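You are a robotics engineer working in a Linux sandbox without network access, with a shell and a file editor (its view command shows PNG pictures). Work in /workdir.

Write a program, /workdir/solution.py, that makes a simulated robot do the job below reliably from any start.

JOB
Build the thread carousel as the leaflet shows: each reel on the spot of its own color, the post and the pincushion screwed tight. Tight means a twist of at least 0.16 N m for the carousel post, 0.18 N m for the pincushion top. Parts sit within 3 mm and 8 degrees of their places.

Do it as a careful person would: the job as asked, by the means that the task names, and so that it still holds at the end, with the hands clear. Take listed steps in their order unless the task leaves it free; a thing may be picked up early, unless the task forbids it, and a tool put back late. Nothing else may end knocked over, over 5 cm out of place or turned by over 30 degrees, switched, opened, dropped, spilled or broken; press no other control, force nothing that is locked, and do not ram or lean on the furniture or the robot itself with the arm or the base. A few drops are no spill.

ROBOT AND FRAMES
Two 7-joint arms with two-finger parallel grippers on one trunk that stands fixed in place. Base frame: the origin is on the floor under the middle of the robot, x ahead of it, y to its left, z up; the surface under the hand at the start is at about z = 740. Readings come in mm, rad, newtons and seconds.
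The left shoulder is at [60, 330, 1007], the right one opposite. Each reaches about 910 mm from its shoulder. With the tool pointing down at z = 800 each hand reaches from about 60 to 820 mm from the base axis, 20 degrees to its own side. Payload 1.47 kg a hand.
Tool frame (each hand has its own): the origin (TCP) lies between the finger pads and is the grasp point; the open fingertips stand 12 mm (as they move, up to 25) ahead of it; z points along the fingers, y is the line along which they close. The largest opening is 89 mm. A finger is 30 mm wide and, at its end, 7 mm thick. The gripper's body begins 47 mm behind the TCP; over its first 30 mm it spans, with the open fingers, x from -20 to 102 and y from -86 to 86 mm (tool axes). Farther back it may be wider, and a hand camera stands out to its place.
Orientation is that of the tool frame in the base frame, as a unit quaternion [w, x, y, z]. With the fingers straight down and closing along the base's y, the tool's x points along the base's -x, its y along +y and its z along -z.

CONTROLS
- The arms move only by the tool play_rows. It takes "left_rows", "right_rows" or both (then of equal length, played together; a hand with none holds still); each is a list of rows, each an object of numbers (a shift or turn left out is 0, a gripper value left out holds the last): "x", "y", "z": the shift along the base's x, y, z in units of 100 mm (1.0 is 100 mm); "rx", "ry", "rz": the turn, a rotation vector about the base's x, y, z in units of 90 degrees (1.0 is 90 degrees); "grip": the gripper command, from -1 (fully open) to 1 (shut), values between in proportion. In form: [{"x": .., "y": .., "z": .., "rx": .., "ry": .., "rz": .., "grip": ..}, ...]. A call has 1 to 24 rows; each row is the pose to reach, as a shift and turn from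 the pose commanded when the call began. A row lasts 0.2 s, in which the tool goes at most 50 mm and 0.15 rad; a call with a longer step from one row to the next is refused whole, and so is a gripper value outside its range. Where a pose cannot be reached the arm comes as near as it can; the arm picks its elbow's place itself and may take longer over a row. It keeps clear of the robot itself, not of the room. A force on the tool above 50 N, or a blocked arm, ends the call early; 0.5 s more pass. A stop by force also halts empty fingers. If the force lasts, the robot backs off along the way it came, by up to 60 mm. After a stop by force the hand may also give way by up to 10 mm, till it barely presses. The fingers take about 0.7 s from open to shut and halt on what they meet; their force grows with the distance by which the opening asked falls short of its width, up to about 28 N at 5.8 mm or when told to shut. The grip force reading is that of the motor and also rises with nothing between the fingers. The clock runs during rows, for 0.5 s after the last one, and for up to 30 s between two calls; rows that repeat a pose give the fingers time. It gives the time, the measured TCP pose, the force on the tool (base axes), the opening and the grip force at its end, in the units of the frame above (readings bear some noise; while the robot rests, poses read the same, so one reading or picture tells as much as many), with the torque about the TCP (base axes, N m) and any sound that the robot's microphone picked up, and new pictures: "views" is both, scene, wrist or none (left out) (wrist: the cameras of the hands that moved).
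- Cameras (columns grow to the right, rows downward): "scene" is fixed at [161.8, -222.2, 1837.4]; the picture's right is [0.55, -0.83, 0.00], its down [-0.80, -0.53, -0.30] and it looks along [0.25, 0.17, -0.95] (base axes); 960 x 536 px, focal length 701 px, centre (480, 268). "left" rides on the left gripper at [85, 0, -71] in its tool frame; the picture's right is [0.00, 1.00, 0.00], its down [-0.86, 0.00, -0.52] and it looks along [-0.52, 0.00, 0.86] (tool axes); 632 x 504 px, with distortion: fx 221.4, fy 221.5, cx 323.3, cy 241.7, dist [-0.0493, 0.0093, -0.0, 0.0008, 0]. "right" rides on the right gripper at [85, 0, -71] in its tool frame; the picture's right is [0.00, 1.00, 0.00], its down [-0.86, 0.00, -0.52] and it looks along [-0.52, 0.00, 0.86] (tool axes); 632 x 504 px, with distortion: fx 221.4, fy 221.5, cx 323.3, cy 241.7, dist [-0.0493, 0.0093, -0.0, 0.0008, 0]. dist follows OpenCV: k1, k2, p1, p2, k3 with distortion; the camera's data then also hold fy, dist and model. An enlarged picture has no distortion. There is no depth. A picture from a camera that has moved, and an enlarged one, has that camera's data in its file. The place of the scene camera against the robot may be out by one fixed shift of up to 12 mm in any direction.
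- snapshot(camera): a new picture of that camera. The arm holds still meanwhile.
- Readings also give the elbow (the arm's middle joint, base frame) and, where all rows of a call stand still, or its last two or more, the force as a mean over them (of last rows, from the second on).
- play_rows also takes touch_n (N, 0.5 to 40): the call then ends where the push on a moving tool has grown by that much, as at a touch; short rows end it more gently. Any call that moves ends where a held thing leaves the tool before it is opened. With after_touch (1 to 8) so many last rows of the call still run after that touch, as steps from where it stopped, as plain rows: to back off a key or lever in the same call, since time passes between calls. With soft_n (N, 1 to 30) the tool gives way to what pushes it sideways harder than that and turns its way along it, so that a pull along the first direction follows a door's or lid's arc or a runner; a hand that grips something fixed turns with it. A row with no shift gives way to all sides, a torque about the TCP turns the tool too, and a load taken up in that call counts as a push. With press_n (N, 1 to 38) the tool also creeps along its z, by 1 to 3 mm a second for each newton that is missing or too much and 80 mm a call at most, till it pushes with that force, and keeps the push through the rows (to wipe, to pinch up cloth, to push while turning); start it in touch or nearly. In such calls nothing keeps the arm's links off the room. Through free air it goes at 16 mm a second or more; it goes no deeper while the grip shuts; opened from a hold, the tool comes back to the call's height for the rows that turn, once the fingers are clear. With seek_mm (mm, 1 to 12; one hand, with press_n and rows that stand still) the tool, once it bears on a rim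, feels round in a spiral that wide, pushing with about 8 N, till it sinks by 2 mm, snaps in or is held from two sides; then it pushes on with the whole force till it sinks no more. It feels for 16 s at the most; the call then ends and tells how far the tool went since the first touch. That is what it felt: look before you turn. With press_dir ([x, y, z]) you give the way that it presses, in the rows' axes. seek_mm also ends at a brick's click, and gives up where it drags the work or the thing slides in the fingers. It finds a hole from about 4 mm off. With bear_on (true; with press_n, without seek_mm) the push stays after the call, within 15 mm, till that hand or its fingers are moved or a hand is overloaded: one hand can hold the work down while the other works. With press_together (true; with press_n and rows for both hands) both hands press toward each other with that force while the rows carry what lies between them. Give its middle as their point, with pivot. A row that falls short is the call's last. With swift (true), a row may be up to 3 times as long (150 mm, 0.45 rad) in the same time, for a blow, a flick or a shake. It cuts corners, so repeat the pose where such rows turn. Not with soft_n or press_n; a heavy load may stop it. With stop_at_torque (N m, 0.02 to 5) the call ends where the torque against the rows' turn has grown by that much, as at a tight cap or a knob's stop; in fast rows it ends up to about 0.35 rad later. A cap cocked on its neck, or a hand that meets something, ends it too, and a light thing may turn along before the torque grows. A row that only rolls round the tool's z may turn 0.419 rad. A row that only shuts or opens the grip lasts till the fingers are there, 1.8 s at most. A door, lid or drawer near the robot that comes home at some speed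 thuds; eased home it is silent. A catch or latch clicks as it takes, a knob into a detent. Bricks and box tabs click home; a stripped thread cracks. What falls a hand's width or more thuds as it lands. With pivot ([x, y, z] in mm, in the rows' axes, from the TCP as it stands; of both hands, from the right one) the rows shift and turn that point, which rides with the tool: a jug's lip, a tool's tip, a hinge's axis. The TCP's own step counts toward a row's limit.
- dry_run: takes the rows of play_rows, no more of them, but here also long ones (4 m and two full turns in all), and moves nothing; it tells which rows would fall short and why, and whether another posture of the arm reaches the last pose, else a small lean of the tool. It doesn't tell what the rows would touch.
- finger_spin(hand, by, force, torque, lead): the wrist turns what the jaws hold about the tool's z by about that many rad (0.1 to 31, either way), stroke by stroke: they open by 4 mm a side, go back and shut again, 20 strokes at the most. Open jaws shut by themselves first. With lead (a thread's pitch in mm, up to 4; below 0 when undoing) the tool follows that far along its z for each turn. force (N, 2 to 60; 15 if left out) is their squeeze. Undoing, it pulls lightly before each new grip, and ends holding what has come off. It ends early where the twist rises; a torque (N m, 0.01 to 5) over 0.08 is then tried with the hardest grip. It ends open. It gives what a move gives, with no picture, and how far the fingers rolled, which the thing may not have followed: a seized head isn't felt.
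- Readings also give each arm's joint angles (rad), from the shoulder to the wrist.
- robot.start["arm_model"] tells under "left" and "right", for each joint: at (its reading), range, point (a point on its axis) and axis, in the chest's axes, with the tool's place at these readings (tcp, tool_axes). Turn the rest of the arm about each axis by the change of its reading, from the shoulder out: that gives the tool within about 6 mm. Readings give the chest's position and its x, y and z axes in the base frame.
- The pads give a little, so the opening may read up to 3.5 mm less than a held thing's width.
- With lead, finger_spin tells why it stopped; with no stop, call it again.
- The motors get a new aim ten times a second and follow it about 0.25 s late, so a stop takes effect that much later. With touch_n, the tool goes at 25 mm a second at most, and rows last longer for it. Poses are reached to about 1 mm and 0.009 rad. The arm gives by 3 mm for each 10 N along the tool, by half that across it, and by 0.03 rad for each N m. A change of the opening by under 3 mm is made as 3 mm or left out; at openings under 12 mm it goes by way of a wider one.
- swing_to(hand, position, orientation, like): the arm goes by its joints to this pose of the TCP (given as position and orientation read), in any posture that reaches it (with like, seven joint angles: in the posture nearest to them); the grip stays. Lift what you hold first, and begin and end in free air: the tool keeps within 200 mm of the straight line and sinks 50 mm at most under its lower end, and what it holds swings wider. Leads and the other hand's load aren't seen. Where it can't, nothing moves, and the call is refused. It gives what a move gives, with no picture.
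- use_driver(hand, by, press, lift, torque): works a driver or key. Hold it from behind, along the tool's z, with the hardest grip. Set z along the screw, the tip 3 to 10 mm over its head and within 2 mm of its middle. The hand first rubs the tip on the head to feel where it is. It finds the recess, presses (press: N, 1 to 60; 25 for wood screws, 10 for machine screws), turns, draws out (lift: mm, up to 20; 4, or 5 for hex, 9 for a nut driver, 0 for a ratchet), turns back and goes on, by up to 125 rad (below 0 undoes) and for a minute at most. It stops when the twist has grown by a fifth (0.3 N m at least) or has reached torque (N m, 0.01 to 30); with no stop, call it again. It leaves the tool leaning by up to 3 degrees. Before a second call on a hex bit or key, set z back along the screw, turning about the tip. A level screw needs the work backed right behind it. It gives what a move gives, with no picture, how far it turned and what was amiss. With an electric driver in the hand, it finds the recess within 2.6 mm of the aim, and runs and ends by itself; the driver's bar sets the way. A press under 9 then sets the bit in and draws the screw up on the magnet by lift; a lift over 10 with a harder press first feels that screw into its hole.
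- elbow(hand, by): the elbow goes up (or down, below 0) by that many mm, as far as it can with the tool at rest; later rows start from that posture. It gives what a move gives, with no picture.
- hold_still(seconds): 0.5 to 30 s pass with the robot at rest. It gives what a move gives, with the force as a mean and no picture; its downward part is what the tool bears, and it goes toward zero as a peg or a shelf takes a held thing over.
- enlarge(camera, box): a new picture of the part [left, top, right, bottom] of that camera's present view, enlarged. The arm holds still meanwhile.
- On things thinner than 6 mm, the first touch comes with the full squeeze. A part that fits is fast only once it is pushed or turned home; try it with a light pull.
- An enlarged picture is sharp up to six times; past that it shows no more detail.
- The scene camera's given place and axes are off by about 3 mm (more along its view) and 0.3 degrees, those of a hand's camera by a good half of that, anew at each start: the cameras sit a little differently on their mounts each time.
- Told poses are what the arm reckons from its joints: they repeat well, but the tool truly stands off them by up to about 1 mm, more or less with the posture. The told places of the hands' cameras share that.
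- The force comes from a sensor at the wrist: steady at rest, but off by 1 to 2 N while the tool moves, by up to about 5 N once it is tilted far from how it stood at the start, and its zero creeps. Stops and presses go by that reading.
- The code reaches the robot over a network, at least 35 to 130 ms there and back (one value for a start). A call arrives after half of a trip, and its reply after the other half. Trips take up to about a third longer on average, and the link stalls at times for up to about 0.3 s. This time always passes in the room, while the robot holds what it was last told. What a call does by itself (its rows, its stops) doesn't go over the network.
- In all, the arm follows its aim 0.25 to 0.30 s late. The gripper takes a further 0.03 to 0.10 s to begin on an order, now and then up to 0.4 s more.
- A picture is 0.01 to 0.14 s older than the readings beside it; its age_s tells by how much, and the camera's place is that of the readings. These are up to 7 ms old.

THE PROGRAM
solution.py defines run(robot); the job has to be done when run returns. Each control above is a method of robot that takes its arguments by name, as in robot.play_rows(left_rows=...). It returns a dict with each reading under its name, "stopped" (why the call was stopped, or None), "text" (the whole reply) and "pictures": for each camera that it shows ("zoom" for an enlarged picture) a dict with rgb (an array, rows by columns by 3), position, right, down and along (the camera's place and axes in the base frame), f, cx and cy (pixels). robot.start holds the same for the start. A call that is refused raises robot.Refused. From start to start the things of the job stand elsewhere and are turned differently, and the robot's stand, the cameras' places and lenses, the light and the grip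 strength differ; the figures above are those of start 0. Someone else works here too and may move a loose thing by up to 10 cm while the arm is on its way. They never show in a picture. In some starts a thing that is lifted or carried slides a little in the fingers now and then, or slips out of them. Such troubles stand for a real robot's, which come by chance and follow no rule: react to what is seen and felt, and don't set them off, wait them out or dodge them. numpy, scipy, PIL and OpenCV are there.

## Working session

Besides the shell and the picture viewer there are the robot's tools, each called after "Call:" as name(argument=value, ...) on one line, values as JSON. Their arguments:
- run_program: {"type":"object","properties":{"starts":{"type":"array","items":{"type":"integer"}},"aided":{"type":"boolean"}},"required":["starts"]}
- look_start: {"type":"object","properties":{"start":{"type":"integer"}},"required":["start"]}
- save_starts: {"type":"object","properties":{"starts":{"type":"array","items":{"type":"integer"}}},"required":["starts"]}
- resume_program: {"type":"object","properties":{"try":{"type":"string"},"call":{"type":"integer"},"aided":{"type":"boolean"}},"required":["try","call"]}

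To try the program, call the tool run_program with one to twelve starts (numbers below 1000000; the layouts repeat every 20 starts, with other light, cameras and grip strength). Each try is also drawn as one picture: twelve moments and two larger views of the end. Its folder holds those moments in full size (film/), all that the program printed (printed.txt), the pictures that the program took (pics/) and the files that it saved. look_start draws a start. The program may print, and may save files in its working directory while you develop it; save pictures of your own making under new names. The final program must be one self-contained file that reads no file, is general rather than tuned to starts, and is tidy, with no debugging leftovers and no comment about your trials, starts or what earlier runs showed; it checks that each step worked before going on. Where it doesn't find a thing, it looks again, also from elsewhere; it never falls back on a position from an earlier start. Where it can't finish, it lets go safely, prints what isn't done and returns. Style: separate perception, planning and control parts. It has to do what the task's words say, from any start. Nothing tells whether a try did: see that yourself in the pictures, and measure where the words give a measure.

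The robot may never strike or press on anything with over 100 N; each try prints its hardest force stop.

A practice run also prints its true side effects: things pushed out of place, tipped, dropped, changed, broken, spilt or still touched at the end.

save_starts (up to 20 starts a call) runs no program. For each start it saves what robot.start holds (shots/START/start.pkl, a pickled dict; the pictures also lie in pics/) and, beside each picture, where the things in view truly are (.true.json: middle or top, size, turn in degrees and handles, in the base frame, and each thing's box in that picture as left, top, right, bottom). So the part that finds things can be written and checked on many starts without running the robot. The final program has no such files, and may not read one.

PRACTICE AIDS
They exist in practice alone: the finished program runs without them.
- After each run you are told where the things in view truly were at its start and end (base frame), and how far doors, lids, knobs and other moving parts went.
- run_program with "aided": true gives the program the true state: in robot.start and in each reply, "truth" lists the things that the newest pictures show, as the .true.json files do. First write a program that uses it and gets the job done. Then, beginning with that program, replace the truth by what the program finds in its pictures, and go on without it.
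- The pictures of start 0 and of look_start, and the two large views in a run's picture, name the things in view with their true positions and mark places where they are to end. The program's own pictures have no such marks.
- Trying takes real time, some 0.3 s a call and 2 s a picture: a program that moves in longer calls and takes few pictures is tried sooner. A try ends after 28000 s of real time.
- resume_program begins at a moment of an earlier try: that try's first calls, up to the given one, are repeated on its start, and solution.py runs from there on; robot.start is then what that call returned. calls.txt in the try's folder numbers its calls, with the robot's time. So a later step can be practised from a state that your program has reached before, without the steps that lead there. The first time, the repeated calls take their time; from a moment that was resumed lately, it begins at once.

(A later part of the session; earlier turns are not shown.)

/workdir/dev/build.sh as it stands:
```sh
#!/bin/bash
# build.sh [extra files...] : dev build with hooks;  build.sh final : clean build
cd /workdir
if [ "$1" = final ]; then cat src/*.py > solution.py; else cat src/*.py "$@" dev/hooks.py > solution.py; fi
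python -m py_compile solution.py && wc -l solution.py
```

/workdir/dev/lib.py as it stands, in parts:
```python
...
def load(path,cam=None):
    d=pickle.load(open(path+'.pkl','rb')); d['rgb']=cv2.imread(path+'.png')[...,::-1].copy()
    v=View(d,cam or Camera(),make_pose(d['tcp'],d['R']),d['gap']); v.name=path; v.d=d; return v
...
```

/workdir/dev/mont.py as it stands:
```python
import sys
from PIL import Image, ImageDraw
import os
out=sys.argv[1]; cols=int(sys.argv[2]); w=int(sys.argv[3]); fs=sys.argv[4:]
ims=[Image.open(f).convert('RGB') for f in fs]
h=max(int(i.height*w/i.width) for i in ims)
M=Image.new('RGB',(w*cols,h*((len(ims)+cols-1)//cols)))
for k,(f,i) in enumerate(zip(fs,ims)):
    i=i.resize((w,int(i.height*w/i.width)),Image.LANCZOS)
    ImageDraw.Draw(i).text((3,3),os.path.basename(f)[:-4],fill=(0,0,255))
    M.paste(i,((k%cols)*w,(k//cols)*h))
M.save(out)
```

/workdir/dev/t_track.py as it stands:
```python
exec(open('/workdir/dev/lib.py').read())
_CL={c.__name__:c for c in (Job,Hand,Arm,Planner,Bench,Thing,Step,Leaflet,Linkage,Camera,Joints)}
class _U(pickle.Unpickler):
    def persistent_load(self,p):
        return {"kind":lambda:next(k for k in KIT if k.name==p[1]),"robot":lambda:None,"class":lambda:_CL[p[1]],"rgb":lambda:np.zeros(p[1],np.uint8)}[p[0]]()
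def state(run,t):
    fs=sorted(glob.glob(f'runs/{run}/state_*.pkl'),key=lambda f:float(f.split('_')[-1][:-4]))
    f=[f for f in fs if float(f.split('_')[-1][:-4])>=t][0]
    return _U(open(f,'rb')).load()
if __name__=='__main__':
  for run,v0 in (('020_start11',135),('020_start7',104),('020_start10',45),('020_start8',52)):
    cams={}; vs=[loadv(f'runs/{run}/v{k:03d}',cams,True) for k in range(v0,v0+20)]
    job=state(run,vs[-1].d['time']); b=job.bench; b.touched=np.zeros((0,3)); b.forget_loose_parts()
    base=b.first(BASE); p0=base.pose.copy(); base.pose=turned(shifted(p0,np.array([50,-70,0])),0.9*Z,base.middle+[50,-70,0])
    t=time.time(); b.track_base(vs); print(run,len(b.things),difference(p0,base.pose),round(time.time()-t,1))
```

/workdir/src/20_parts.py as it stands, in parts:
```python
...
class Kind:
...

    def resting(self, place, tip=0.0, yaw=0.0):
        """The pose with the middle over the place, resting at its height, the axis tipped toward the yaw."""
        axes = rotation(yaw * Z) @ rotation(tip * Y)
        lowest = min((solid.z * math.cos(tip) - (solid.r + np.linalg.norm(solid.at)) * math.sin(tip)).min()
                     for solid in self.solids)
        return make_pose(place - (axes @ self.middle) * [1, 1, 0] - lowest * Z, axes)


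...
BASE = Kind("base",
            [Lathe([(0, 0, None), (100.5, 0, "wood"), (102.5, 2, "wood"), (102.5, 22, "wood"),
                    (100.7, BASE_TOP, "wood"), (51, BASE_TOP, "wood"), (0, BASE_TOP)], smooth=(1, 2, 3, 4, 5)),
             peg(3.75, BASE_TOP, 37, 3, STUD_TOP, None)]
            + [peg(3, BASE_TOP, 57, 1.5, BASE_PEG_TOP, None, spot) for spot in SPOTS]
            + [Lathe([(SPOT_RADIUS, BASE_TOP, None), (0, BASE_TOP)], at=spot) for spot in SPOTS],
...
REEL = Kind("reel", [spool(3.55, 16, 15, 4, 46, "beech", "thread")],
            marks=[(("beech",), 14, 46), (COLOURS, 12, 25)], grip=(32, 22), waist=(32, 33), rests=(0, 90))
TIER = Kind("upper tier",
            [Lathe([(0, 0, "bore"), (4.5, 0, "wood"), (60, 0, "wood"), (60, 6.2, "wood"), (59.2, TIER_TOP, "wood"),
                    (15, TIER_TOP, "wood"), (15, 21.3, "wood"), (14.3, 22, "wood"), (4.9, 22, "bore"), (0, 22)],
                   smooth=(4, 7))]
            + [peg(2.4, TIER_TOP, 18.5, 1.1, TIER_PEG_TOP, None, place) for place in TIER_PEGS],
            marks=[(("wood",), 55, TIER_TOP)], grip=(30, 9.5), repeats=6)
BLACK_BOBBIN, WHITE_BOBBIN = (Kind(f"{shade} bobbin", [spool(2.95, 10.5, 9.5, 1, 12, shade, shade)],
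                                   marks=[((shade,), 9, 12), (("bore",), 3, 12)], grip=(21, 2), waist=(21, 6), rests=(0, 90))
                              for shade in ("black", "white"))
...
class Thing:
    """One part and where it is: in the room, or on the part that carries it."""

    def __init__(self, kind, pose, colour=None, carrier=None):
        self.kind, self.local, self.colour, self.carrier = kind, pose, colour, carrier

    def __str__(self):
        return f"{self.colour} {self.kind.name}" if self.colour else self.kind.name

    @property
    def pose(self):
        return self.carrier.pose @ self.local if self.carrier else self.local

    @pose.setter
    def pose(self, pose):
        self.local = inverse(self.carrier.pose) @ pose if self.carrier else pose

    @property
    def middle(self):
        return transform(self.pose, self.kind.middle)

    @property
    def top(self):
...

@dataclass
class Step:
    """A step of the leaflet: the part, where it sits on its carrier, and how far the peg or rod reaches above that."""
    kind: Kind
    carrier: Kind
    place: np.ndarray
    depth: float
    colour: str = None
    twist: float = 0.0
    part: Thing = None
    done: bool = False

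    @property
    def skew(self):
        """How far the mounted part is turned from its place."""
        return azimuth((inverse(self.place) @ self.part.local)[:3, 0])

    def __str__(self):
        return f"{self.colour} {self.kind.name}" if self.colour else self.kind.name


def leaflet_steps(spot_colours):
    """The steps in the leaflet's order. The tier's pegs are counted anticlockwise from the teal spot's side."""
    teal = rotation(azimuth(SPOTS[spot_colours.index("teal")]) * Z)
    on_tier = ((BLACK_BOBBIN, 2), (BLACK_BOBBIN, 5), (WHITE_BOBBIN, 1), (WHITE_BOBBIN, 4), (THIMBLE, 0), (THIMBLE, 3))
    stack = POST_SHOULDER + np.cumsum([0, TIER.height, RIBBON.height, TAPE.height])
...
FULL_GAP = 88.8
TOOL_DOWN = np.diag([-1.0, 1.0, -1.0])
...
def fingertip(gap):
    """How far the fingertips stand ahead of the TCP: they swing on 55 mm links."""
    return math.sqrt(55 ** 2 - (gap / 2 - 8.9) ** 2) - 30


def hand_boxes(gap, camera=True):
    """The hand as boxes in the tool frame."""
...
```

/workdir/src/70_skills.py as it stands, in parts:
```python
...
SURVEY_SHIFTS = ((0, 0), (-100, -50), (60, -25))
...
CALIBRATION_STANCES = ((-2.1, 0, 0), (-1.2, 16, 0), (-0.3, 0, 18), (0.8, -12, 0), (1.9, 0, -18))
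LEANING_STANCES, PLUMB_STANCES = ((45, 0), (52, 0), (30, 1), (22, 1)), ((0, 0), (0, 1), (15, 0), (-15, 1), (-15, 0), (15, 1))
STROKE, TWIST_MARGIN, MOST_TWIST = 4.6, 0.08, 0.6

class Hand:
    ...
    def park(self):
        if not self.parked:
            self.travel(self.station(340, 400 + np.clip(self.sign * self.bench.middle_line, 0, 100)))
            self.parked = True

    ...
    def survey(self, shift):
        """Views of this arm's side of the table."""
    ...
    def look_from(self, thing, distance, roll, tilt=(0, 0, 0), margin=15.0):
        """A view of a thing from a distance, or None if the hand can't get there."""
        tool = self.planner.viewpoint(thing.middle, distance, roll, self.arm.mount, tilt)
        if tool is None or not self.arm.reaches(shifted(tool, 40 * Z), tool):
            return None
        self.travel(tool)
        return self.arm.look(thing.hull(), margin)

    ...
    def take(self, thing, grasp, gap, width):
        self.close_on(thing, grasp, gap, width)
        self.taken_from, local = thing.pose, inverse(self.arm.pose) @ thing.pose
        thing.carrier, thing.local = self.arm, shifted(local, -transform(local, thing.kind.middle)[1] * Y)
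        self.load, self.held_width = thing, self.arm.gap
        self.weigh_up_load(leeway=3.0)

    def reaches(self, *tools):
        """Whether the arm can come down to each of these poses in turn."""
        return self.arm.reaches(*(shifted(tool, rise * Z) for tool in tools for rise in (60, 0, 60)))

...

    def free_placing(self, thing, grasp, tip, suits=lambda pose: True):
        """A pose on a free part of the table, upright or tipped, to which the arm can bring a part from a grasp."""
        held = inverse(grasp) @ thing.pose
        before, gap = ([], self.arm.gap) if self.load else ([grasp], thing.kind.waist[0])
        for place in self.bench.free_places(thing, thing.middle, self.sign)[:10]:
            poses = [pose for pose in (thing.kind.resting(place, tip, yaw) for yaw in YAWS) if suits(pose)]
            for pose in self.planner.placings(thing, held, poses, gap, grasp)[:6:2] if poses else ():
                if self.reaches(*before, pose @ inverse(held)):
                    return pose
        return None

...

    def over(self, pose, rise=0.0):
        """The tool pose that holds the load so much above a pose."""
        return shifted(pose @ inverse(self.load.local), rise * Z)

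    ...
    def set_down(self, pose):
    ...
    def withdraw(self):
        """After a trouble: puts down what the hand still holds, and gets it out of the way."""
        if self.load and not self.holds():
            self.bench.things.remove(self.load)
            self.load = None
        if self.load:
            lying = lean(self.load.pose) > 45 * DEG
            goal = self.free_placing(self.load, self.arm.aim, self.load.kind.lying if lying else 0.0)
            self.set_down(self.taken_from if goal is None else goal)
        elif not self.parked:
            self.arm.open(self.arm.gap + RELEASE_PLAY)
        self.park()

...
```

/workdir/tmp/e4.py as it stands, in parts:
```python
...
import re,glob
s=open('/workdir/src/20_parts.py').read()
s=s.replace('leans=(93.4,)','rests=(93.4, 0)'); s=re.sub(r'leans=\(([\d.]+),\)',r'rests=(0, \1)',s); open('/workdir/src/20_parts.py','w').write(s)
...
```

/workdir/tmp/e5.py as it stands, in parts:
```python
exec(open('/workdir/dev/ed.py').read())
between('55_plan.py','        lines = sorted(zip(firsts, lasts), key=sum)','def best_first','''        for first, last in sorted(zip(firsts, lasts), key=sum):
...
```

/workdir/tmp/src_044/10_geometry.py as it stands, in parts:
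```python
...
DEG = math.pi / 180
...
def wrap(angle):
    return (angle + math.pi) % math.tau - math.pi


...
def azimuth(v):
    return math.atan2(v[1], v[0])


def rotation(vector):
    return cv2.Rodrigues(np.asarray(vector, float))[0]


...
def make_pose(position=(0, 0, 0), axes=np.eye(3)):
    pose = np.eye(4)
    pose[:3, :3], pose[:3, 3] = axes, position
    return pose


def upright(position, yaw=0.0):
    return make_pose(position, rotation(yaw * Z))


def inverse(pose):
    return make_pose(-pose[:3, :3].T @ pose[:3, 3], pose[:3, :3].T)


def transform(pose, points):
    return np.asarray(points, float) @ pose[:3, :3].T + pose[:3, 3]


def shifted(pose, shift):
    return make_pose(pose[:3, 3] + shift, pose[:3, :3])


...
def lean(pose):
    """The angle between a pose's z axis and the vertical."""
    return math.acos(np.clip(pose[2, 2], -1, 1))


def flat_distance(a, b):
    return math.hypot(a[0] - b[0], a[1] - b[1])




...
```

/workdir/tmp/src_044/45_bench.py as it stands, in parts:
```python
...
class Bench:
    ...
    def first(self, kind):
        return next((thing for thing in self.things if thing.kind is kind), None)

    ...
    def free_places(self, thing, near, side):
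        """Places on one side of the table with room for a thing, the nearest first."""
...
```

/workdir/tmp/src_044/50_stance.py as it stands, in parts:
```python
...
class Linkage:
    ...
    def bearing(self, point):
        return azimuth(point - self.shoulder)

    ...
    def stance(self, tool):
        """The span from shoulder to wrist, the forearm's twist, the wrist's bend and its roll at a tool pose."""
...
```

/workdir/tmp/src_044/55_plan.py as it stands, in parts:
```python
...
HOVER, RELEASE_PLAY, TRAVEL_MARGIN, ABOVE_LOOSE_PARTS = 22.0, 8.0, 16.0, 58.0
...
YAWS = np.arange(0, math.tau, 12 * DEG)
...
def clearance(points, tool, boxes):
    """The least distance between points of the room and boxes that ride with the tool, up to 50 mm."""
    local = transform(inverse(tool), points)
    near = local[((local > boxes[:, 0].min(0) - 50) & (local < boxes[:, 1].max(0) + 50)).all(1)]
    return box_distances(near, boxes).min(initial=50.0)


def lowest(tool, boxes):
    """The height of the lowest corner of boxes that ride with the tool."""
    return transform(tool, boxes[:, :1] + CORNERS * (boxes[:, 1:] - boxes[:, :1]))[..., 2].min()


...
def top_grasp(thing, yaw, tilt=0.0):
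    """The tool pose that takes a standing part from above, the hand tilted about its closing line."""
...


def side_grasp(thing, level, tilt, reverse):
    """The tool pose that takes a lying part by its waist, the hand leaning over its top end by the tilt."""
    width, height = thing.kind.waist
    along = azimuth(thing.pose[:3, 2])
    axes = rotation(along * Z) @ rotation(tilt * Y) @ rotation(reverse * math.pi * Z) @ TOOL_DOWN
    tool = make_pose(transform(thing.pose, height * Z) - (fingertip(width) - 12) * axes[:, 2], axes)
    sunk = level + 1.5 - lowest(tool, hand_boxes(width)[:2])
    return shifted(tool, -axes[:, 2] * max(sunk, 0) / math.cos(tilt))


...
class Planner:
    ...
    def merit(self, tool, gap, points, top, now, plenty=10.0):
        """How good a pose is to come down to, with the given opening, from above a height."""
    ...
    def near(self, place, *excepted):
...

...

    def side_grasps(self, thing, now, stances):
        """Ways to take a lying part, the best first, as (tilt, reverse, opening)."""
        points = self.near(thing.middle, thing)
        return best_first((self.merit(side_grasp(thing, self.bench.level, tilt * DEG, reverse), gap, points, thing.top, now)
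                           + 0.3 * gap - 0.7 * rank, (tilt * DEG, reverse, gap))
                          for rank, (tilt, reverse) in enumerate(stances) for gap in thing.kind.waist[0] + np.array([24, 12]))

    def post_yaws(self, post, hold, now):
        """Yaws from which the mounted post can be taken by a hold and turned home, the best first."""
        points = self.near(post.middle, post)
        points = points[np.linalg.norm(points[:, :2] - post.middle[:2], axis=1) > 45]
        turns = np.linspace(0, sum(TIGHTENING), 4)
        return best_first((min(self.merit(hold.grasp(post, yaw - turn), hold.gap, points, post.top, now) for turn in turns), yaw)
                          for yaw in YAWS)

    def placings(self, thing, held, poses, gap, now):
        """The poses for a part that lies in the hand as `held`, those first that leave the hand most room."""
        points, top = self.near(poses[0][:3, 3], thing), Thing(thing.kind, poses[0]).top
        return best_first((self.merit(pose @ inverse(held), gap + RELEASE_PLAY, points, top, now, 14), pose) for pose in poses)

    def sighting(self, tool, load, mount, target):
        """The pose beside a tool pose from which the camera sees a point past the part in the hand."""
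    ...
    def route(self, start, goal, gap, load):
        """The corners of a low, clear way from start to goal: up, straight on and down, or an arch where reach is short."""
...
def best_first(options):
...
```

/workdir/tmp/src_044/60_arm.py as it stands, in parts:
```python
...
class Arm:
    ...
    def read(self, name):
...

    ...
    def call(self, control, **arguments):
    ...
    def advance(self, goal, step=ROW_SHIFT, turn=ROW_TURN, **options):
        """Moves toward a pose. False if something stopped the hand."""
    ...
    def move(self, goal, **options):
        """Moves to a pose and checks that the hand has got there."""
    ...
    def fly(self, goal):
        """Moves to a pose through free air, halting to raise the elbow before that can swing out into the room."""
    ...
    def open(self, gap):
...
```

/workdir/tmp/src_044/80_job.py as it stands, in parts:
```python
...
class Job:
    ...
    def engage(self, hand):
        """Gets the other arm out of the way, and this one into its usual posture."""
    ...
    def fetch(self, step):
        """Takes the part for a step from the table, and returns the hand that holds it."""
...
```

```bash
cd /workdir && awk '/^STEP 3 /{p=1} /^STEP 4 /{p=0} p' runs/045_start31/printed.txt | cut -c1-210 | head -40; echo; awk '/^STEP 10 /{p=1} /^STEP 11 /{p=0} p' runs/045_start26/printed.txt | cut -c1-210 | head -24; echo;  awk '/^STEP 10 /{p=1} /^STEP 11 /{p=0} p' runs/045_start32/printed.txt | cut -c1-210 | head -20; awk '/^STEP 10 /{p=1} /^STEP 11 /{p=0} p' runs/044_start18/printed.txt | cut -c1-210 | head -24
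```

```text
STEP 3 green reel t=316.7
 pick green reel left 156 0 54
  settle green reel v050 [342.22 183.5  740.04] [-0.47  2.26  0.04] -0.0 0.95 0.90
  grip 30.8 [0.9, 0.4, 0.4] 20.4 [0.318, -0.115, 0.171, 2.789, 0.049, 0.466, 0.026]
  held v051 [ 0.26 -0.24 -0.  ] 0.95 0.58
   ! stop 328.9 stopped in row 3 (left hand): the held thing left the tool; the commanded pose is now the measured one
TROUBLE: the left hand was stopped: stopped in row 3 (left hand): the held thing left the tool; the commanded pose is now the measured one.
  elbow left 102.0 [0.297, -0.735, -0.422, 2.512, -0.288, 1.328, -1.525] [339.4, 400.2, 1000.1]
     -> 80.0 [0.188, -0.707, -0.34, 2.515, -0.227, 1.311, -1.585] [339.5, 400.0, 999.9]
  elbow left 80.0 [0.188, -0.707, -0.34, 2.515, -0.227, 1.311, -1.585] [339.5, 400.0, 999.9]
     -> 44.0 [0.0, -0.674, -0.194, 2.519, -0.126, 1.288, -1.688] [340.1, 400.0, 1000.2]
  base [(0.08, 0.61, [0.6, 0.2], -0.3), (0.0, 0.6, [0.5, 0.0], -0.4), (0.08, 0.7, [-0.1, 0.4], -0.0), (0.0, 0.71, [-0.0, 0.4], -0.0), (0.08, 0.7, [1.0, 0.1], -0.3), (0.0, 0.7, [1.0, 0.0], -0.3)]
stock [] v052
[('red reel', [510.0, 236.0, 763.0], 0, 0.84), ('green reel', [373.0, 234.0, 756.0], 90, 0.56)]
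STEP 3 green reel t=357.5
TROUBLE: neither hand can stand the green reel up.
  elbow left 81.0 [0.194, -0.702, -0.347, 2.51, -0.225, 1.311, -1.588] [340.2, 400.3, 1000.2]
     -> 47.0 [0.016, -0.67, -0.209, 2.515, -0.133, 1.292, -1.684] [340.2, 400.4, 1000.1]
  base [(0.08, 0.62, [0.8, -0.1], -0.3), (0.0, 0.62, [0.7, -0.4], -0.3), (0.08, 0.73, [-0.2, -0.1], 0.0), (0.0, 0.73, [-0.2, -0.1], 0.0), (0.08, 0.72, [1.1, -0.7], -0.3), (0.0, 0.72, [1.0, -0.8], -0.3)]
stock [] v072
[]
STEP 3 green reel t=413.4
 shift lying green reel left 22 1 56 [495. 315. 740.] 0.0
  settle green reel v092 [388.15 251.17 755.49] [ 0.89 -0.33 -0.51] -0.1 0.91 0.74
  grip 32.0 [0.3, 0.5, 0.3] 20.2 [0.072, -0.023, 0.393, 2.765, -0.881, 0.482, -0.958]
  held v093 [-0.41  0.46  0.29] 0.85 0.87
  held v094 [ 0.24 -0.24  0.14] 0.90 0.85
  down [-0.63 -0.35  0.55] stopped in row 4 (left hand): the force on the tool changed 
 pick green reel left 60 0 54
  settle green reel v095 [494.18 315.13 739.98] [-0.82  0.13 -0.02] 0.0 0.92 0.86
  grip 31.3 [0.0, 0.8, 0.2] 19.5 [0.253, 0.211, -0.213, 2.379, 0.075, 0.555, -2.114]
  held v096 [ 0.05  0.24 -0.15] 0.91 0.61
  settle base v097 [474.27 -48.73 740.25] [ 0.02 -0.09  0.25] 0.0 0.88 0.47
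  held v098 [-0.71 -0.    0.05] 0.94 0.61
  above [ 0.11  0.08 39.26]
  in [ 0.53 -0.31 -0.44] [0.2, 1.4, 0.6] 31.3 False
  settle green reel v099 [ 527.27 -101.41  764.19] [ 0.47 -0.54 -0.03] -0.1 0.96 0.81

STEP 10 black bobbin t=511.0
 pick black bobbin right 288 0 43
  settle black bobbin v089 [ 558.37 -262.66  739.82] [ 0.75  2.41 -0.18] -0.0 0.93 0.94
  grip 20.7 [0.0, -0.2, 0.1] 27.6 [0.195, 0.428, -0.061, 2.117, 0.042, 0.595, -1.778]
  held v090 [-0.13 -0.51 -0.45] 0.74 0.89
TROUBLE: the right hand can't get the black bobbin to its place.
  held v091 [0.45 0.13 0.16] 0.79 0.94
  down [ 0.27 -0.3   0.11] stopped in row 5 (right hand): the force on the tool changed
  base [(0.08, 0.7, [0.5, -0.2], -0.3), (0.0, 0.2, [1.5, 6.3], 40.1), (0.08, 0.7, [0.1, 0.1], -0.1), (0.0, 0.72, [0.2, 0.0], -0.0), (0.08, 0.64, [0.4, -0.3], -0.3), (0.0, 0.64, [0.5, -0.3], -0.3)]
stock [] v092
[('pincushion', [368.0, 314.0, 764.0], 0, 0.73)]
STEP 10 black bobbin t=556.8
 pick black bobbin left 132 26 43
  settle black bobbin v112 [ 555.82 -272.37  739.97] [ 1.3  -2.19 -0.03] 0.0 0.55 0.95
  grip 20.7 [-0.2, 0.0, 0.2] 27.9 [0.745, 1.042, 0.204, 1.206, -0.363, 0.473, 0.26]
  held v113 [-1.    0.38 -0.23] 0.88 0.91
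  settle base v114 [424.67  48.8  739.84] [ 0.47 -0.84 -0.16] -0.3 0.95 0.77
  settle upper tier v115 [424.3   48.62 848.86] [-0.24 -0.4   0.01] 0.0 0.84 0.98
  held v116 [-0.04 -0.73 -0.23] 0.92 0.88
  above [ 0.01 -0.17 16.97]
  in [-0.03  0.37 -0.02] [-0.2, 0.0, 0.6] 20.7 False
  settle black bobbin v117 [401.52  87.86 855.83] [-0.45  0.17 -0.01] 0.0 0.89 0.95

STEP 10 black bobbin t=477.7
 pick black bobbin right 264 -14 43
  settle black bobbin v086 [ 242.7  -260.58  739.61] [-0.33  0.32 -0.39] 0.0 0.87 0.89
  grip 0.0 [0.3, 0.0, -0.2] 22.4 [0.433, -0.379, 0.122, 3.072, -0.262, 0.611, -0.691]
TROUBLE: the fingers have missed the black bobbin.
  elbow right 104.0 [0.307, -0.737, -0.431, 2.512, -0.295, 1.328, -1.518] [339.9, -400.9, 999.9]
     -> 80.0 [0.19, -0.707, -0.34, 2.515, -0.229, 1.307, -1.585] [340.1, -400.2, 999.9]
  elbow right 80.0 [0.19, -0.707, -0.34, 2.515, -0.229, 1.307, -1.585] [340.1, -400.2, 999.9]
     -> 46.0 [0.012, -0.675, -0.202, 2.52, -0.134, 1.286, -1.679] [340.3, -400.0, 999.8]
  base [(0.08, 0.68, [0.6, -0.6], 0.1), (0.0, 0.56, [0.4, -0.8], -179.7), (0.08, 0.72, [0.0, -0.1], 0.0), (0.0, 0.72, [0.1, -0.1], 0.0), (0.08, 0.64, [0.4, -0.5], 0.1), (0.0, 0.64, [0.4, -0.5], 0.1)]
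stock [] v087
[('black bobbin', [293.0, -233.0, 746.0], 0, 0.65)]
STEP 10 black bobbin t=514.4
 pick black bobbin left 0 0 43
  settle black bobbin v107 [245.04 -85.69 739.78] [-0.34 -0.38 -0.22] -0.0 0.88 0.89
  grip 20.5 [-0.2, -0.5, 0.4] 27.9 [0.787, 0.33, 0.353, 2.302, -0.218, 0.538, -1.831]
  held v108 [-0.82 -0.16 -0.21] 0.75 0.91
  settle base v109 [425.71  49.18 739.93] [ 0.68 -0.58 -0.07] 0.1 0.95 0.64
  settle upper tier v110 [425.31  48.77 848.95] [ 0.34 -0.04  0.02] -0.0 0.83 0.94
  held v111 [ 0.75 -0.2   0.07] 0.82 0.85
STEP 10 black bobbin t=511.6
 pick black bobbin right 288 0 43
  settle black bobbin v087 [ 370.94 -257.38  739.66] [ 1.35 -1.06 -0.34] 0.0 0.94 0.97
  grip 20.8 [-0.2, 0.0, 0.0] 21.9 [0.358, -0.031, -0.131, 2.787, 0.002, 0.387, -1.656]
  held v088 [-0.02  0.22 -0.16] 0.74 0.95
TROUBLE: the right hand can't get the black bobbin to its place.
  held v089 [-0.3  -0.05 -0.05] 0.81 0.96
  down [ 0.77  0.52 -0.22] stopped in row 5 (right hand): the force on the tool changed
  elbow left 78.0 [-0.017, -0.569, -0.433, 2.416, -0.239, 1.26, -1.883] [341.1, 498.8, 1000.2]
     -> 50.0 [-0.194, -0.534, -0.291, 2.419, -0.155, 1.243, -1.965] [341.0, 499.0, 1000.1]
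  base [(0.08, 0.64, [0.1, 0.5], -0.0), (0.0, 0.19, [68.9, 53.0], 0.9), (0.08, 0.8, [0.2, 0.6], -0.0), (0.0, 0.61, [0.2, 0.5], 134.8), (0.08, 0.64, [0.2, 0.5], 0.1), (0.0, 0.64, [0.2, 0.4], 0.1)]
stock [] v090
[]
STEP 10 black bobbin t=561.3
  elbow right 74.0 [0.161, -0.696, -0.321, 2.515, -0.211, 1.306, -1.602] [339.9, -400.4, 999.4]
     -> 45.0 [0.002, -0.672, -0.195, 2.517, -0.127, 1.29, -1.686] [340.0, -399.9, 1000.1]
 pick black bobbin left 24 0 43
  settle black bobbin v110 [327.71  59.97 739.81] [ 0.2  -0.42 -0.19] 0.0 0.85 0.87
  grip 20.4 [0.3, -0.1, 0.7] 21.7 [0.499, 0.129, 0.278, 2.58, -0.08, 0.436, -1.88]
  held v111 [ 0.38 -0.14 -0.25] 0.77 0.88
  settle base v112 [475.38 150.22 739.92] [-0.1  -0.33 -0.08] -0.0 0.89 0.67
  settle upper tier v113 [475.44 150.08 848.91] [ 0.18 -0.05 -0.01] 0.0 0.79 0.92
  held v114 [ 0.11 -0.3   0.04] 0.82 0.85
  above [-0.53 -0.69 17.1 ]
```

```bash
cd /workdir && cat src/50_stance.py
```

```text
# =============================================================================
# Planning: how the hand is held, and the ways between two poses
# =============================================================================

ROW_SHIFT, ROW_TURN, FAST_ROLL = 45.0, 0.135, 0.39
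LEAST_RADIUS = 250.0


def tool_pose(position, yaw, tilt=(0, 0, 0)):
    """The fingers point down and the camera looks toward the yaw; then the hand is tilted by a rotation vector."""
    return make_pose(position, rotation(tilt) @ rotation(yaw * Z) @ TOOL_DOWN)


def yaw_and_tilt(tool):
    tilt = turn_between(-Z, tool[:3, 2])
    return azimuth(rotation(-tilt) @ tool[:3, :3] @ -X), tilt


class Joints:
    """An arm's seven joints. They follow the tool with the least motion that they can, so the elbow drifts."""

    def __init__(self, model, chest):
        self.points, self.axes = transform(chest, model["point"]), unit(np.array(model["axis"])) @ chest[:3, :3].T
        self.tool = chest @ make_pose(model["tcp"], nearest_rotation(np.transpose(model["tool_axes"])))
        self.angles, (self.low, self.high) = np.array(model["at"]), np.transpose(model["range"])

    def posed(self, angles):
        """A point on each joint's axis, the axes, and the tool's pose at these angles."""
        motion, points, axes = np.eye(4), [], []
        for point, axis, turn in zip(self.points, self.axes, angles - self.angles):
            points.append(transform(motion, point))
            axes.append(motion[:3, :3] @ axis)
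            motion = motion @ turned(np.eye(4), turn * axis, point)
        return np.array(points), np.array(axes), motion @ self.tool

    def elbows(self, angles, poses):
        """Yields where the elbow will be as the tool goes through the poses."""
        for pose in poses:
            for share in (0.5, 1.0, 1.0):
                points, axes, tool = self.posed(angles)
                shift, vector = difference(tool, pose)
                jacobian = np.vstack([np.cross(axes, tool[:3, 3] - points).T / 1000, axes.T])
                change = jacobian.T @ np.linalg.solve(jacobian @ jacobian.T + 1e-4 * np.eye(6), [*shift / 1000, *vector])
                angles = np.clip(angles + share * change, self.low, self.high)
            yield self.posed(angles)[0][3]


class Linkage:
    """A model of an arm with its elbow up: enough to keep its hand within reach and its wrist within range."""

    UPPER_ARM, FOREARM, FOREARM_SKEW, WRIST_OFFSET, HAND = 297.7, 351.2, 0.2225, 76.0, 246.8

    def __init__(self, shoulder):
        self.shoulder, self.sign = shoulder, math.copysign(1, shoulder[1])

    def bearing(self, point):
        return azimuth(point - self.shoulder)

    def flange(self, tool):
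        return transform(tool, -self.HAND * Z)

    def sway(self, tool, elbow):
        """How far the elbow stands beside the upright plane through the shoulder and the flange."""
        return abs((elbow - self.shoulder) @ heading(self.bearing(self.flange(tool)) + math.pi / 2))

    def stance(self, tool):
        """The span from shoulder to wrist, the forearm's twist, the wrist's bend and its roll at a tool pose."""
        along, flange = tool[:3, 2], self.flange(tool)
        hinge = heading(self.bearing(flange) + math.pi / 2)
        for _ in range(4):
            reach = flange - self.WRIST_OFFSET * unit(np.cross(along, hinge)) - self.shoulder
            span = np.linalg.norm(reach)
            cosine = (span ** 2 + self.FOREARM ** 2 - self.UPPER_ARM ** 2) / (2 * span * self.FOREARM)
            pitch = math.asin(reach[2] / span) - math.acos(min(cosine, 1.0)) - self.FOREARM_SKEW
            forearm = math.cos(pitch) * heading(azimuth(reach)) + math.sin(pitch) * Z
            hinge = unit(np.cross(forearm, along))
        twist = math.acos(np.clip(hinge @ heading(azimuth(reach) + math.pi / 2), -1, 1))
        roll = wrap(self.sign * math.atan2(tool[:3, 0] @ hinge, tool[:3, 0] @ np.cross(along, hinge)))
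        return span, twist, math.acos(np.clip(forearm @ along, -1, 1)), roll

    def roll(self, tool):
        return self.stance(tool)[3]

    def strain(self, tool):
        """A cost for poses near the ends of the arm's ranges; infinite beyond them."""
        span, twist, bend, roll = self.stance(tool)
        if not (130 < span < 635 and twist < 1.4 and 0.12 < bend < 2.6 and abs(roll) < 2.75):
            return math.inf
        return 0.15 * max(160 - span, span - 580, 0) + 12 * max(abs(roll) - 2.1, twist - 0.9, 0.3 - bend, 0)

    def posture(self, tool):
        """Joint angles like those of the usual posture at a pose with the fingers down."""
        return [-self.sign * self.bearing(tool[:3, 3]), 0.0, 0.0, 2.0, 0.0, 1.2, self.roll(tool)]

    def way(self, start, goal, step=ROW_SHIFT, turn=ROW_TURN):
        """Poses in short steps from start to goal. They skirt the shoulder, and the wrist never rolls past its stop."""
        (first_yaw, first_tilt), (last_yaw, last_tilt) = yaw_and_tilt(start), yaw_and_tilt(goal)
        swing = self.sign * (self.roll(goal) - self.roll(start)) + self.bearing(goal[:3, 3]) - self.bearing(start[:3, 3])
        swing += wrap(last_yaw - first_yaw - swing)
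        least = min(LEAST_RADIUS, *(flat_distance(pose[:3, 3], self.shoulder) for pose in (start, goal)))

        def between(share):
            position = start[:3, 3] + share * (goal[:3, 3] - start[:3, 3])
            outward = (position - self.shoulder) * [1, 1, 0]
            position = position + unit(outward) * max(least - np.linalg.norm(outward), 0)
            return tool_pose(position, first_yaw + share * swing, first_tilt + share * (last_tilt - first_tilt))

        count = 1
        while True:
            poses = [between(share) for share in np.linspace(0, 1, count + 1)]
            excess = max(max(np.linalg.norm(shift) / step, np.linalg.norm(vector) / turn)
                         for shift, vector in map(difference, poses, poses[1:]))
            if excess <= 1:
                return poses[1:]
            count = max(count + 1, int(count * excess))
```

```bash
cd /workdir && cat > tmp/st4.py <<'E'
exec(open('/workdir/dev/t_track.py').read().split("if __name__")[0])
log=lambda *a:None
job=state('045_start31',357); b=job.bench
reel=next(t for t in b.things if t.kind is REEL and t.colour=='green')
print(reel.middle, azimuth(reel.pose[:3,2])/DEG)
print([(str(t),t.middle.round()) for t in b.things if flat_distance(t.middle,reel.middle)<150])
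for h in job.hands:
    print(h.arm.side,[(round(t/DEG),r,g) for t,r,g in h.planner.side_grasps(reel,h.arm.aim,LEANING_STANCES)],[(round(t/DEG),r,g) for t,r,g in h.planner.side_grasps(reel,h.arm.aim,PLUMB_STANCES)])
    pts=h.planner.near(reel.middle,reel)
    for t,r in LEANING_STANCES+PLUMB_STANCES:
        g=side_grasp(reel,740,t*DEG,r)
        print('  ',t,r,np.round(h.linkage.stance(g),2),round(clearance(pts,g,hand_boxes(44)),1))
job=state('045_start26',510.9); b=job.bench; h=job.hands[1]; step=job.steps[10]
bob=next(t for t in b.things if t.kind is BLACK_BOBBIN and t.middle[0]>500)
for dz in (0,-0.3,-0.6,-1):
    g=shifted(top_grasp(bob,288*DEG),dz*Z); held=inverse(g)@bob.pose
    poses=[b.first(TIER).pose@step.place@upright((0,0,0),t) for t in YAWS]
    print(dz,len(h.planner.placings(bob,held,poses,20.7,g)))
E
python tmp/st4.py
```

```text
[372.89 233.62 755.56] 53.21628672114399
[('pincushion', array([437., 225., 763.])), ('red reel', array([510., 236., 763.])), ('pink reel', array([366., 102., 763.])), ('green reel', array([373., 234., 756.]))]
left [] []
   45 0 [381.61   0.6    1.15  -2.76] -6.5
   52 0 [404.21   0.62   1.28  -2.8 ] -6.9
   30 1 [334.2    0.55   0.89   0.51] -5.3
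   22 1 [310.17   0.5    0.74   0.61] -5.2
   0 0 [255.14   0.     0.4   -1.94] -2.4
   0 1 [255.14   0.     0.4    1.2 ] -2.4
   15 0 [290.29   0.41   0.61  -2.4 ] -4.2
   -15 1 [249.93   0.7    0.39   1.9 ] 0.8
   -15 0 [249.93   0.7    0.39  -1.24] 0.8
   15 1 [290.29   0.41   0.61   0.74] -4.2
right [] []
   45 0 [787.71   0.08   2.12  -3.03] -6.5
   52 0 [817.41   0.09   2.22  -3.03] -6.9
   30 1 [719.64   0.06   1.89   0.11] -5.3
   22 1 [681.75   0.04   1.76   0.11] -5.2
   0 0 [578.57   0.     0.93  -3.01] -2.4
   0 1 [578.57   0.     0.93   0.13] -2.4
   15 0 [648.34   0.03   1.6   -3.02] -4.2
   -15 1 [514.7    0.08   0.46   0.21] 0.8
   -15 0 [514.7    0.08   0.46  -2.94] 0.8
   15 1 [648.34   0.03   1.6    0.12] -4.2
0 21
-0.3 21
-0.6 21
-1 0
```

```bash
cd /workdir && cat dev/ed.py dev/resume.sh; grep -E "^STEP" runs/045_start25/printed.txt | tr '\n' ';'; cat > tmp/e6.py <<'E'
exec(open('/workdir/dev/ed.py').read())
P='src/55_plan.py'; S='src/70_skills.py'
s=open(P).read()
a=s.index('def side_grasp('); b=s.index('@dataclass\nclass Hold:')
s=s[:a]+'''@dataclass
class Stance:
    """A way to take a lying part: the hand turned from its axis and tilted about the closing line, in degrees, and set aside."""
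    turn: float
    tilt: float
    aside: float = 0.0

    def hold(self, kind):
        """The width between the pads and the height on the part at which they close: on its ends, or on its waist."""
        return (kind.height, kind.height / 2) if self.turn % 180 else kind.waist

    def grasp(self, thing):
        width, height = self.hold(thing.kind)
        axes = rotation((azimuth(thing.pose[:3, 2]) + self.turn * DEG) * Z) @ rotation(self.tilt * DEG * Y) @ TOOL_DOWN
        tool = make_pose(transform(thing.pose, height * Z) + axes @ (self.aside, 0, 12 - fingertip(width)), axes)
        sunk = thing.floor + 1.5 - lowest(tool, hand_boxes(width)[:2])
        return shifted(tool, -axes[:, 2] * max(sunk, 0) / math.cos(self.tilt * DEG))


RAISING_STANCES = [Stance(0, 45), Stance(0, 52), Stance(180, -30), Stance(180, -22)]
CARRYING_STANCES = [Stance(turn, tilt, aside) for aside in (0, 7, -7) for tilt in (0, 15, -15, 30, -30)
                    for turn in (0, 180, 90, 270)]


'''+s[b:]
a=s.index('    def side_grasps('); b=s.index('    def post_yaws(')
s=s[:a]+'''    def side_grasps(self, thing, now, stances):
        """Ways to take a lying part, the best first, as (stance, opening)."""
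        points, options = self.near(thing.middle, thing), []
        for stance, handicap in zip(stances, np.linspace(0, min(0.7 * len(stances), 6), len(stances))):
            for play in (24, 12):
                gap = stance.hold(thing.kind)[0] + play
                if gap < FULL_GAP:
                    options.append((self.merit(stance.grasp(thing), gap, points, thing.top, now) + 0.3 * play - handicap,
                                    (stance, gap)))
        return best_first(options)

'''+s[b:]
s=s.replace('''        return best_first((self.merit(pose @ inverse(held), gap + RELEASE_PLAY, points, top, now, 14), pose) for pose in poses)''','''        return best_first((self.merit(shifted(pose @ inverse(held), 2 * Z), gap + RELEASE_PLAY, points, top, now, 14), pose)
                          for pose in poses)''')
open(P,'w').write(s)
s=open(S).read()
a=s.index('LEANING_STANCES, PLUMB'); b=s.index('STROKE, TWIST_MARGIN')
s=s[:a]+s[b:]
a=s.index('    def free_placing('); b=s.index('    def over(')
s=s[:a]+'''    def free_placing(self, thing, grasp, width, tip, suits=lambda pose: True):
        """A pose on a free part of the table, upright or tipped, to which the arm can bring a part from a grasp."""
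        held, before = inverse(grasp) @ thing.pose, [] if self.load else [grasp]
        for place in self.bench.free_places(thing, thing.middle, self.sign)[:10]:
            poses = [pose for pose in (thing.kind.resting(place, tip, yaw) for yaw in YAWS) if suits(pose)]
            for pose in self.planner.placings(thing, held, poses, width, grasp)[:6:2] if poses else ():
                if self.reaches(*before, pose @ inverse(held)):
                    return pose
        return None

    def shift_lying(self, thing, stances, tip, suits=lambda pose: True):
        """Takes a lying part and puts it down elsewhere, tipped so much. False if this hand can't."""
        for stance, gap in self.planner.side_grasps(thing, self.arm.aim, stances)[:12]:
            grasp, width = partial(stance.grasp, thing), stance.hold(thing.kind)[0]
            goal = self.free_placing(thing, grasp(), width, tip, suits) if self.reaches(grasp()) else None
            if goal is not None:
                log(" shift lying", thing, self.arm.side, stance, gap, goal[:3, 3], tip)
                self.take(thing, grasp, gap, width)
                self.set_down(goal)
                return True
        return False

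    def stand_up(self, thing):
        """Stands a lying part on the table, first laying it elsewhere if the hand can't lean over it where it lies."""
        def handy(pose):
            return abs(wrap(azimuth(pose[:3, 2]) - self.linkage.bearing(pose[:3, 3]))) < 60 * DEG

        if self.shift_lying(thing, RAISING_STANCES, 0.0):
            return True
        if not self.shift_lying(thing, CARRYING_STANCES, thing.kind.lying, handy):
            return False
        self.park()
        return self.shift_lying(thing, RAISING_STANCES, 0.0)

'''+s[b:]
s=s.replace("self.free_placing(self.load, self.arm.aim, self.load.kind.lying if lying else 0.0)","self.free_placing(self.load, self.arm.aim, self.arm.gap, self.load.kind.lying if lying else 0.0)")
open(S,'w').write(s)
K='src/20_parts.py'; s=open(K).read()
s=s.replace('''        lowest = min((solid.z * math.cos(tip) - (solid.r + np.linalg.norm(solid.at)) * math.sin(tip)).min()
                     for solid in self.solids)
        return make_pose(place - (axes @ self.middle) * [1, 1, 0] - lowest * Z, axes)
''','''        return make_pose(place - (axes @ self.middle) * [1, 1, 0] - self.lowest(tip) * Z, axes)
''').replace('''    def resting(self, place''','''    def lowest(self, tip):
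        """The height of its lowest point over its origin when its axis is tipped so much."""
        return min((solid.z * math.cos(tip) - (solid.r + np.linalg.norm(solid.at)) * math.sin(tip)).min()
                   for solid in self.solids)

    def resting(self, place''').replace('''    @property
    def standing(self):''','''    @property
    def floor(self):
        return self.pose[2, 3] + self.kind.lowest(lean(self.pose))

    @property
    def standing(self):''')
open(K,'w').write(s)
E
python tmp/e6.py && cat > tmp/st4.py <<'E'
exec(open('/workdir/dev/t_track.py').read().split("if __name__")[0])
log=lambda *a:None
job=state('045_start31',357); b=job.bench
reel=next(t for t in b.things if t.kind is REEL and t.colour=='green')
for h in job.hands:
    t=time.time(); print(h.arm.side,h.planner.side_grasps(reel,h.arm.aim,CARRYING_STANCES)[:5],time.time()-t)
E
python tmp/st4.py
```

```text
def sub(f,a,b):
    f='/workdir/src/'+f if not f.startswith('/') else f
    s=open(f).read(); assert s.count(a)==1,(f,s.count(a),a); open(f,'w').write(s.replace(a,b))
def between(f,a,b,new):
    f='/workdir/src/'+f if not f.startswith('/') else f
    s=open(f).read(); i=s.index(a); j=s.index(b,i) if b else len(s); open(f,'w').write(s[:i]+new+s[j:])
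#!/bin/bash
# resume.sh RUN TIME [extra files] : builds a solution that goes on from that checkpoint; prints the call number
cd /workdir
echo "RESUME = '$(base64 -w0 runs/$1/state_$2.pkl)'" > tmp/resume.py
grep " $2 s" runs/$1/calls.txt
shift; shift
dev/build.sh tmp/resume.py "$@"
STEP 0 post t=96.7;STEP 1 blue reel t=278.7;STEP 2 teal reel t=309.5;STEP 3 green reel t=332.3;STEP 4 yellow reel t=356.7;STEP 5 orange reel t=382.9;STEP 6 red reel t=410.3;STEP 7 pink reel t=436.9;STEP 8 purple reel t=463.4;STEP 9 upper tier t=484.5;STEP 10 black bobbin t=513.3;STEP 11 black bobbin t=539.3;STEP 12 white bobbin t=563.0;STEP 13 white bobbin t=586.3;STEP 14 thimble t=609.5;STEP 15 thimble t=633.2;STEP 16 ribbon roll t=658.7;STEP 17 tape measure t=696.4;STEP 18 pincushion t=719.5;left [(Stance(turn=90, tilt=0, aside=0), np.float64(70.0)), (Stance(turn=90, tilt=-15, aside=0), np.float64(70.0)), (Stance(turn=90, tilt=15, aside=0), np.float64(70.0)), (Stance(turn=90, tilt=0, aside=7), np.float64(70.0)), (Stance(turn=90, tilt=0, aside=0), np.float64(58.0))] 0.34020304679870605
right [(Stance(turn=270, tilt=0, aside=0), np.float64(70.0)), (Stance(turn=270, tilt=15, aside=0), np.float64(70.0)), (Stance(turn=90, tilt=0, aside=0), np.float64(70.0)), (Stance(turn=90, tilt=-15, aside=0), np.float64(70.0)), (Stance(turn=270, tilt=-15, aside=0), np.float64(70.0))] 0.3077096939086914
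```

```bash
cd /workdir && cat > tmp/drop1.py <<'E'

def drop_over(hand, step, radius):
    """dev: carries the load toward its seat and opens the fingers at that radius from the base's middle."""
    load, carrier = hand.load, hand.bench.first(step.carrier)
    poses = [carrier.pose @ step.place @ upright((0, 0, 0), turn) for turn in YAWS]
    pose = hand.planner.placings(load, load.local, poses, hand.arm.gap, hand.arm.aim)[0]
    goal = hand.planner.sighting(hand.over(pose, step.depth + 20), load, hand.arm.mount, pose[:3, 3] + step.depth * Z)
    corners = hand.planner.route(hand.arm.aim, goal, hand.arm.gap, load)
    hand.arm.fly(corners[0])
    way = hand.linkage.way(hand.arm.aim, corners[1])
    centre = hand.bench.first(BASE).middle
    dist = [flat_distance(p[:3, 3], centre) for p in way]
    k = next((i for i, d in enumerate(dist) if d < radius), int(np.argmin(dist)))
    print("DROP at", round(dist[k]), "height", round((way[k] @ load.local)[2, 3]), "seat", pose[:3, 3])
    hand.arm.advance(way[k])
    hand.arm.call("play_rows", **{f"{hand.arm.side}_rows": [{"grip": 1 - 2 * (hand.arm.gap + 10) / FULL_GAP}]})
    hand.arm.reading[f"{hand.arm.side}_finger_gap"] = 0.0
    return load

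def _build(self):
    for step, radius in zip([s for s in self.steps if not s.done and s.kind is REEL], (100, 85, 70, 110, 60, 90)):
        hand = self.fetch(step)
        load = drop_over(hand, step, radius)
        self.bench.things.remove(load); hand.load = None
        hand.arm.open(60); hand.arm.move(shifted(hand.arm.aim, 60 * Z))
        hand.look_from(self.bench.first(BASE), 280, 0.0, margin=45)
        truth = hand.arm.robot.snapshot(camera=hand.arm.side)["truth"]
        truth = [t for t in (truth["things"] if isinstance(truth, dict) else truth) if "centre" in t and "reel" in t["name"]]
        c = self.bench.first(BASE).middle
        print([(np.round(np.array(t["centre"]) - c * [1, 1, 0]).tolist(), t.get("tilt")) for t in truth if flat_distance(t["centre"], c) < 190])
    for hand in self.hands: hand.withdraw()
    for shift in SURVEY_SHIFTS[:1]:
        views = [view for hand in self.hands for view in self.engage(hand).survey(shift)]
        print(views[0].name)
Job.build = _build
E
dev/resume.sh 045_start25 332.3 tmp/drop1.py
```

```text
228 332.3 s play_rows
2194 solution.py
```

Call:
resume_program(try="045_start25", call=228, aided=true)

```text
start 25: the program ran to its end; ended at 480 s after 145 calls; force stops 0; side effects: none; picture: runs/046_start25/film.png
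truly, at the start (base frame, mm): quilting thread reel middle [602.0, 272.0, 763.0], turned -132.0 degrees; quilting thread reel middle [543.0, 122.0, 763.0], turned -69.0 degrees; quilting thread reel middle [263.0, 258.0, 763.0], turned -85.0 degrees; quilting thread reel middle [340.0, 129.0, 763.0], turned -130.0 degrees; quilting thread reel middle [606.0, 74.0, 763.0], turned 101.0 degrees; quilting thread reel middle [350.0, 281.0, 763.0], turned -60.0 degrees; quilting thread reel middle [251.0, 148.0, 763.0], turned 88.0 degrees; quilting thread reel middle [567.0, -2.0, 763.0], turned 167.0 degrees; upper tier middle [559.0, -484.0, 751.0], turned 34.0 degrees; brass thimble middle [402.0, 114.0, 751.0], turned -81.0 degrees; wound bobbin middle [242.0, -99.0, 746.0], turned -2.0 degrees; wound bobbin middle [531.0, -209.0, 746.0], turned 74.0 degrees; brass thimble middle [278.0, -141.0, 751.0], turned 140.0 degrees; wound bobbin middle [240.0, -471.0, 746.0], turned 20.0 degrees; wound bobbin middle [261.0, -296.0, 746.0], turned 5.0 degrees; ribbon roll middle [336.0, -204.0, 750.0], turned 80.0 degrees
truly, at the end (base frame, mm): quilting thread reel middle [424.0, 44.0, 787.0], turned -167.0 degrees; quilting thread reel middle [442.0, -7.0, 787.0], turned -95.0 degrees; quilting thread reel middle [371.0, -43.0, 779.0], turned 178.0 degrees; quilting thread reel middle [391.0, 99.0, 755.0], turned 41.0 degrees; quilting thread reel middle [499.0, -50.0, 787.0], turned 148.0 degrees; quilting thread reel middle [477.0, 2.0, 787.0], turned -48.0 degrees; quilting thread reel middle [409.0, 1.0, 779.0], turned 146.0 degrees; quilting thread reel middle [324.0, 102.0, 755.0], turned -143.0 degrees; upper tier middle [559.0, -484.0, 751.0], turned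 34.0 degrees; brass thimble middle [406.0, 122.0, 751.0], turned -94.0 degrees; wound bobbin middle [242.0, -99.0, 746.0], turned -2.0 degrees; wound bobbin middle [531.0, -209.0, 746.0], turned 74.0 degrees; brass thimble middle [278.0, -141.0, 751.0], turned 140.0 degrees; wound bobbin middle [240.0, -471.0, 746.0], turned 20.0 degrees; wound bobbin middle [261.0, -296.0, 746.0], turned 5.0 degrees; ribbon roll middle [336.0, -204.0, 750.0], turned 80.0 degrees
```

```bash
cd /workdir && grep -E "^DROP|^\[\(|^v0|Error|!" runs/046_start25/printed.txt | cut -c1-330; ls runs/046_start25/*.jpg | wc -l
```

```text
DROP at 71 height 905 seat [ 477.74 -102.38  764.4 ]
   ! 345.9 {'heard': 'thud'}
[([-24.0, 118.0, 766.0], 127), ([74.0, 0.0, 787.0], 0), ([52.0, 52.0, 787.0], 0), ([142.0, 48.0, 763.0], 0)]
DROP at 71 height 918 seat [ 425.5  -124.26  764.42]
   ! 365.0 {'heard': 'thud'}
[([-53.0, 9.0, 779.0], 90), ([-24.0, 118.0, 766.0], 127), ([74.0, 0.0, 787.0], 0), ([52.0, 52.0, 787.0], 0), ([142.0, 48.0, 763.0], 0)]
DROP at 46 height 928 seat [ 373.09 -102.8   764.42]
   ! 382.8 {'heard': 'thud'}
[([17.0, 43.0, 787.0], 0), ([-53.0, 9.0, 779.0], 90), ([-24.0, 118.0, 766.0], 127), ([74.0, 0.0, 787.0], 0), ([52.0, 52.0, 787.0], 0), ([142.0, 48.0, 763.0], 0)]
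DROP at 100 height 828 seat [351.2  -50.56 764.42]
[([-1.0, 94.0, 787.0], 0), ([17.0, 43.0, 787.0], 0), ([-53.0, 9.0, 779.0], 90), ([-36.0, 147.0, 756.0], 90), ([74.0, 0.0, 787.0], 0), ([52.0, 52.0, 787.0], 0), ([142.0, 48.0, 763.0], 0)]
DROP at 59 height 863 seat [372.67   1.85 764.4 ]
[([-1.0, 94.0, 787.0], 0), ([17.0, 43.0, 787.0], 0), ([-53.0, 9.0, 779.0], 90), ([-34.0, 149.0, 755.0], 90), ([74.0, 0.0, 787.0], 0), ([52.0, 52.0, 787.0], 0), ([-101.0, 152.0, 755.0], 90)]
DROP at 82 height 840 seat [424.91  23.74 764.39]
[([-1.0, 94.0, 787.0], 0), ([17.0, 43.0, 787.0], 0), ([-54.0, 7.0, 779.0], 90), ([-34.0, 149.0, 755.0], 90), ([74.0, 0.0, 787.0], 0), ([52.0, 52.0, 787.0], 0), ([-16.0, 51.0, 779.0], 90), ([-101.0, 152.0, 755.0], 90)]
v018
38
```

```bash
cd /workdir && python dev/mont.py tmp/m.jpg 3 520 runs/046_start25/v002.jpg runs/046_start25/v011.jpg runs/046_start25/v017.jpg runs/046_start25/v024.jpg runs/046_start25/v026.jpg runs/046_start25/v034.jpg
```

```text
(no output)
```

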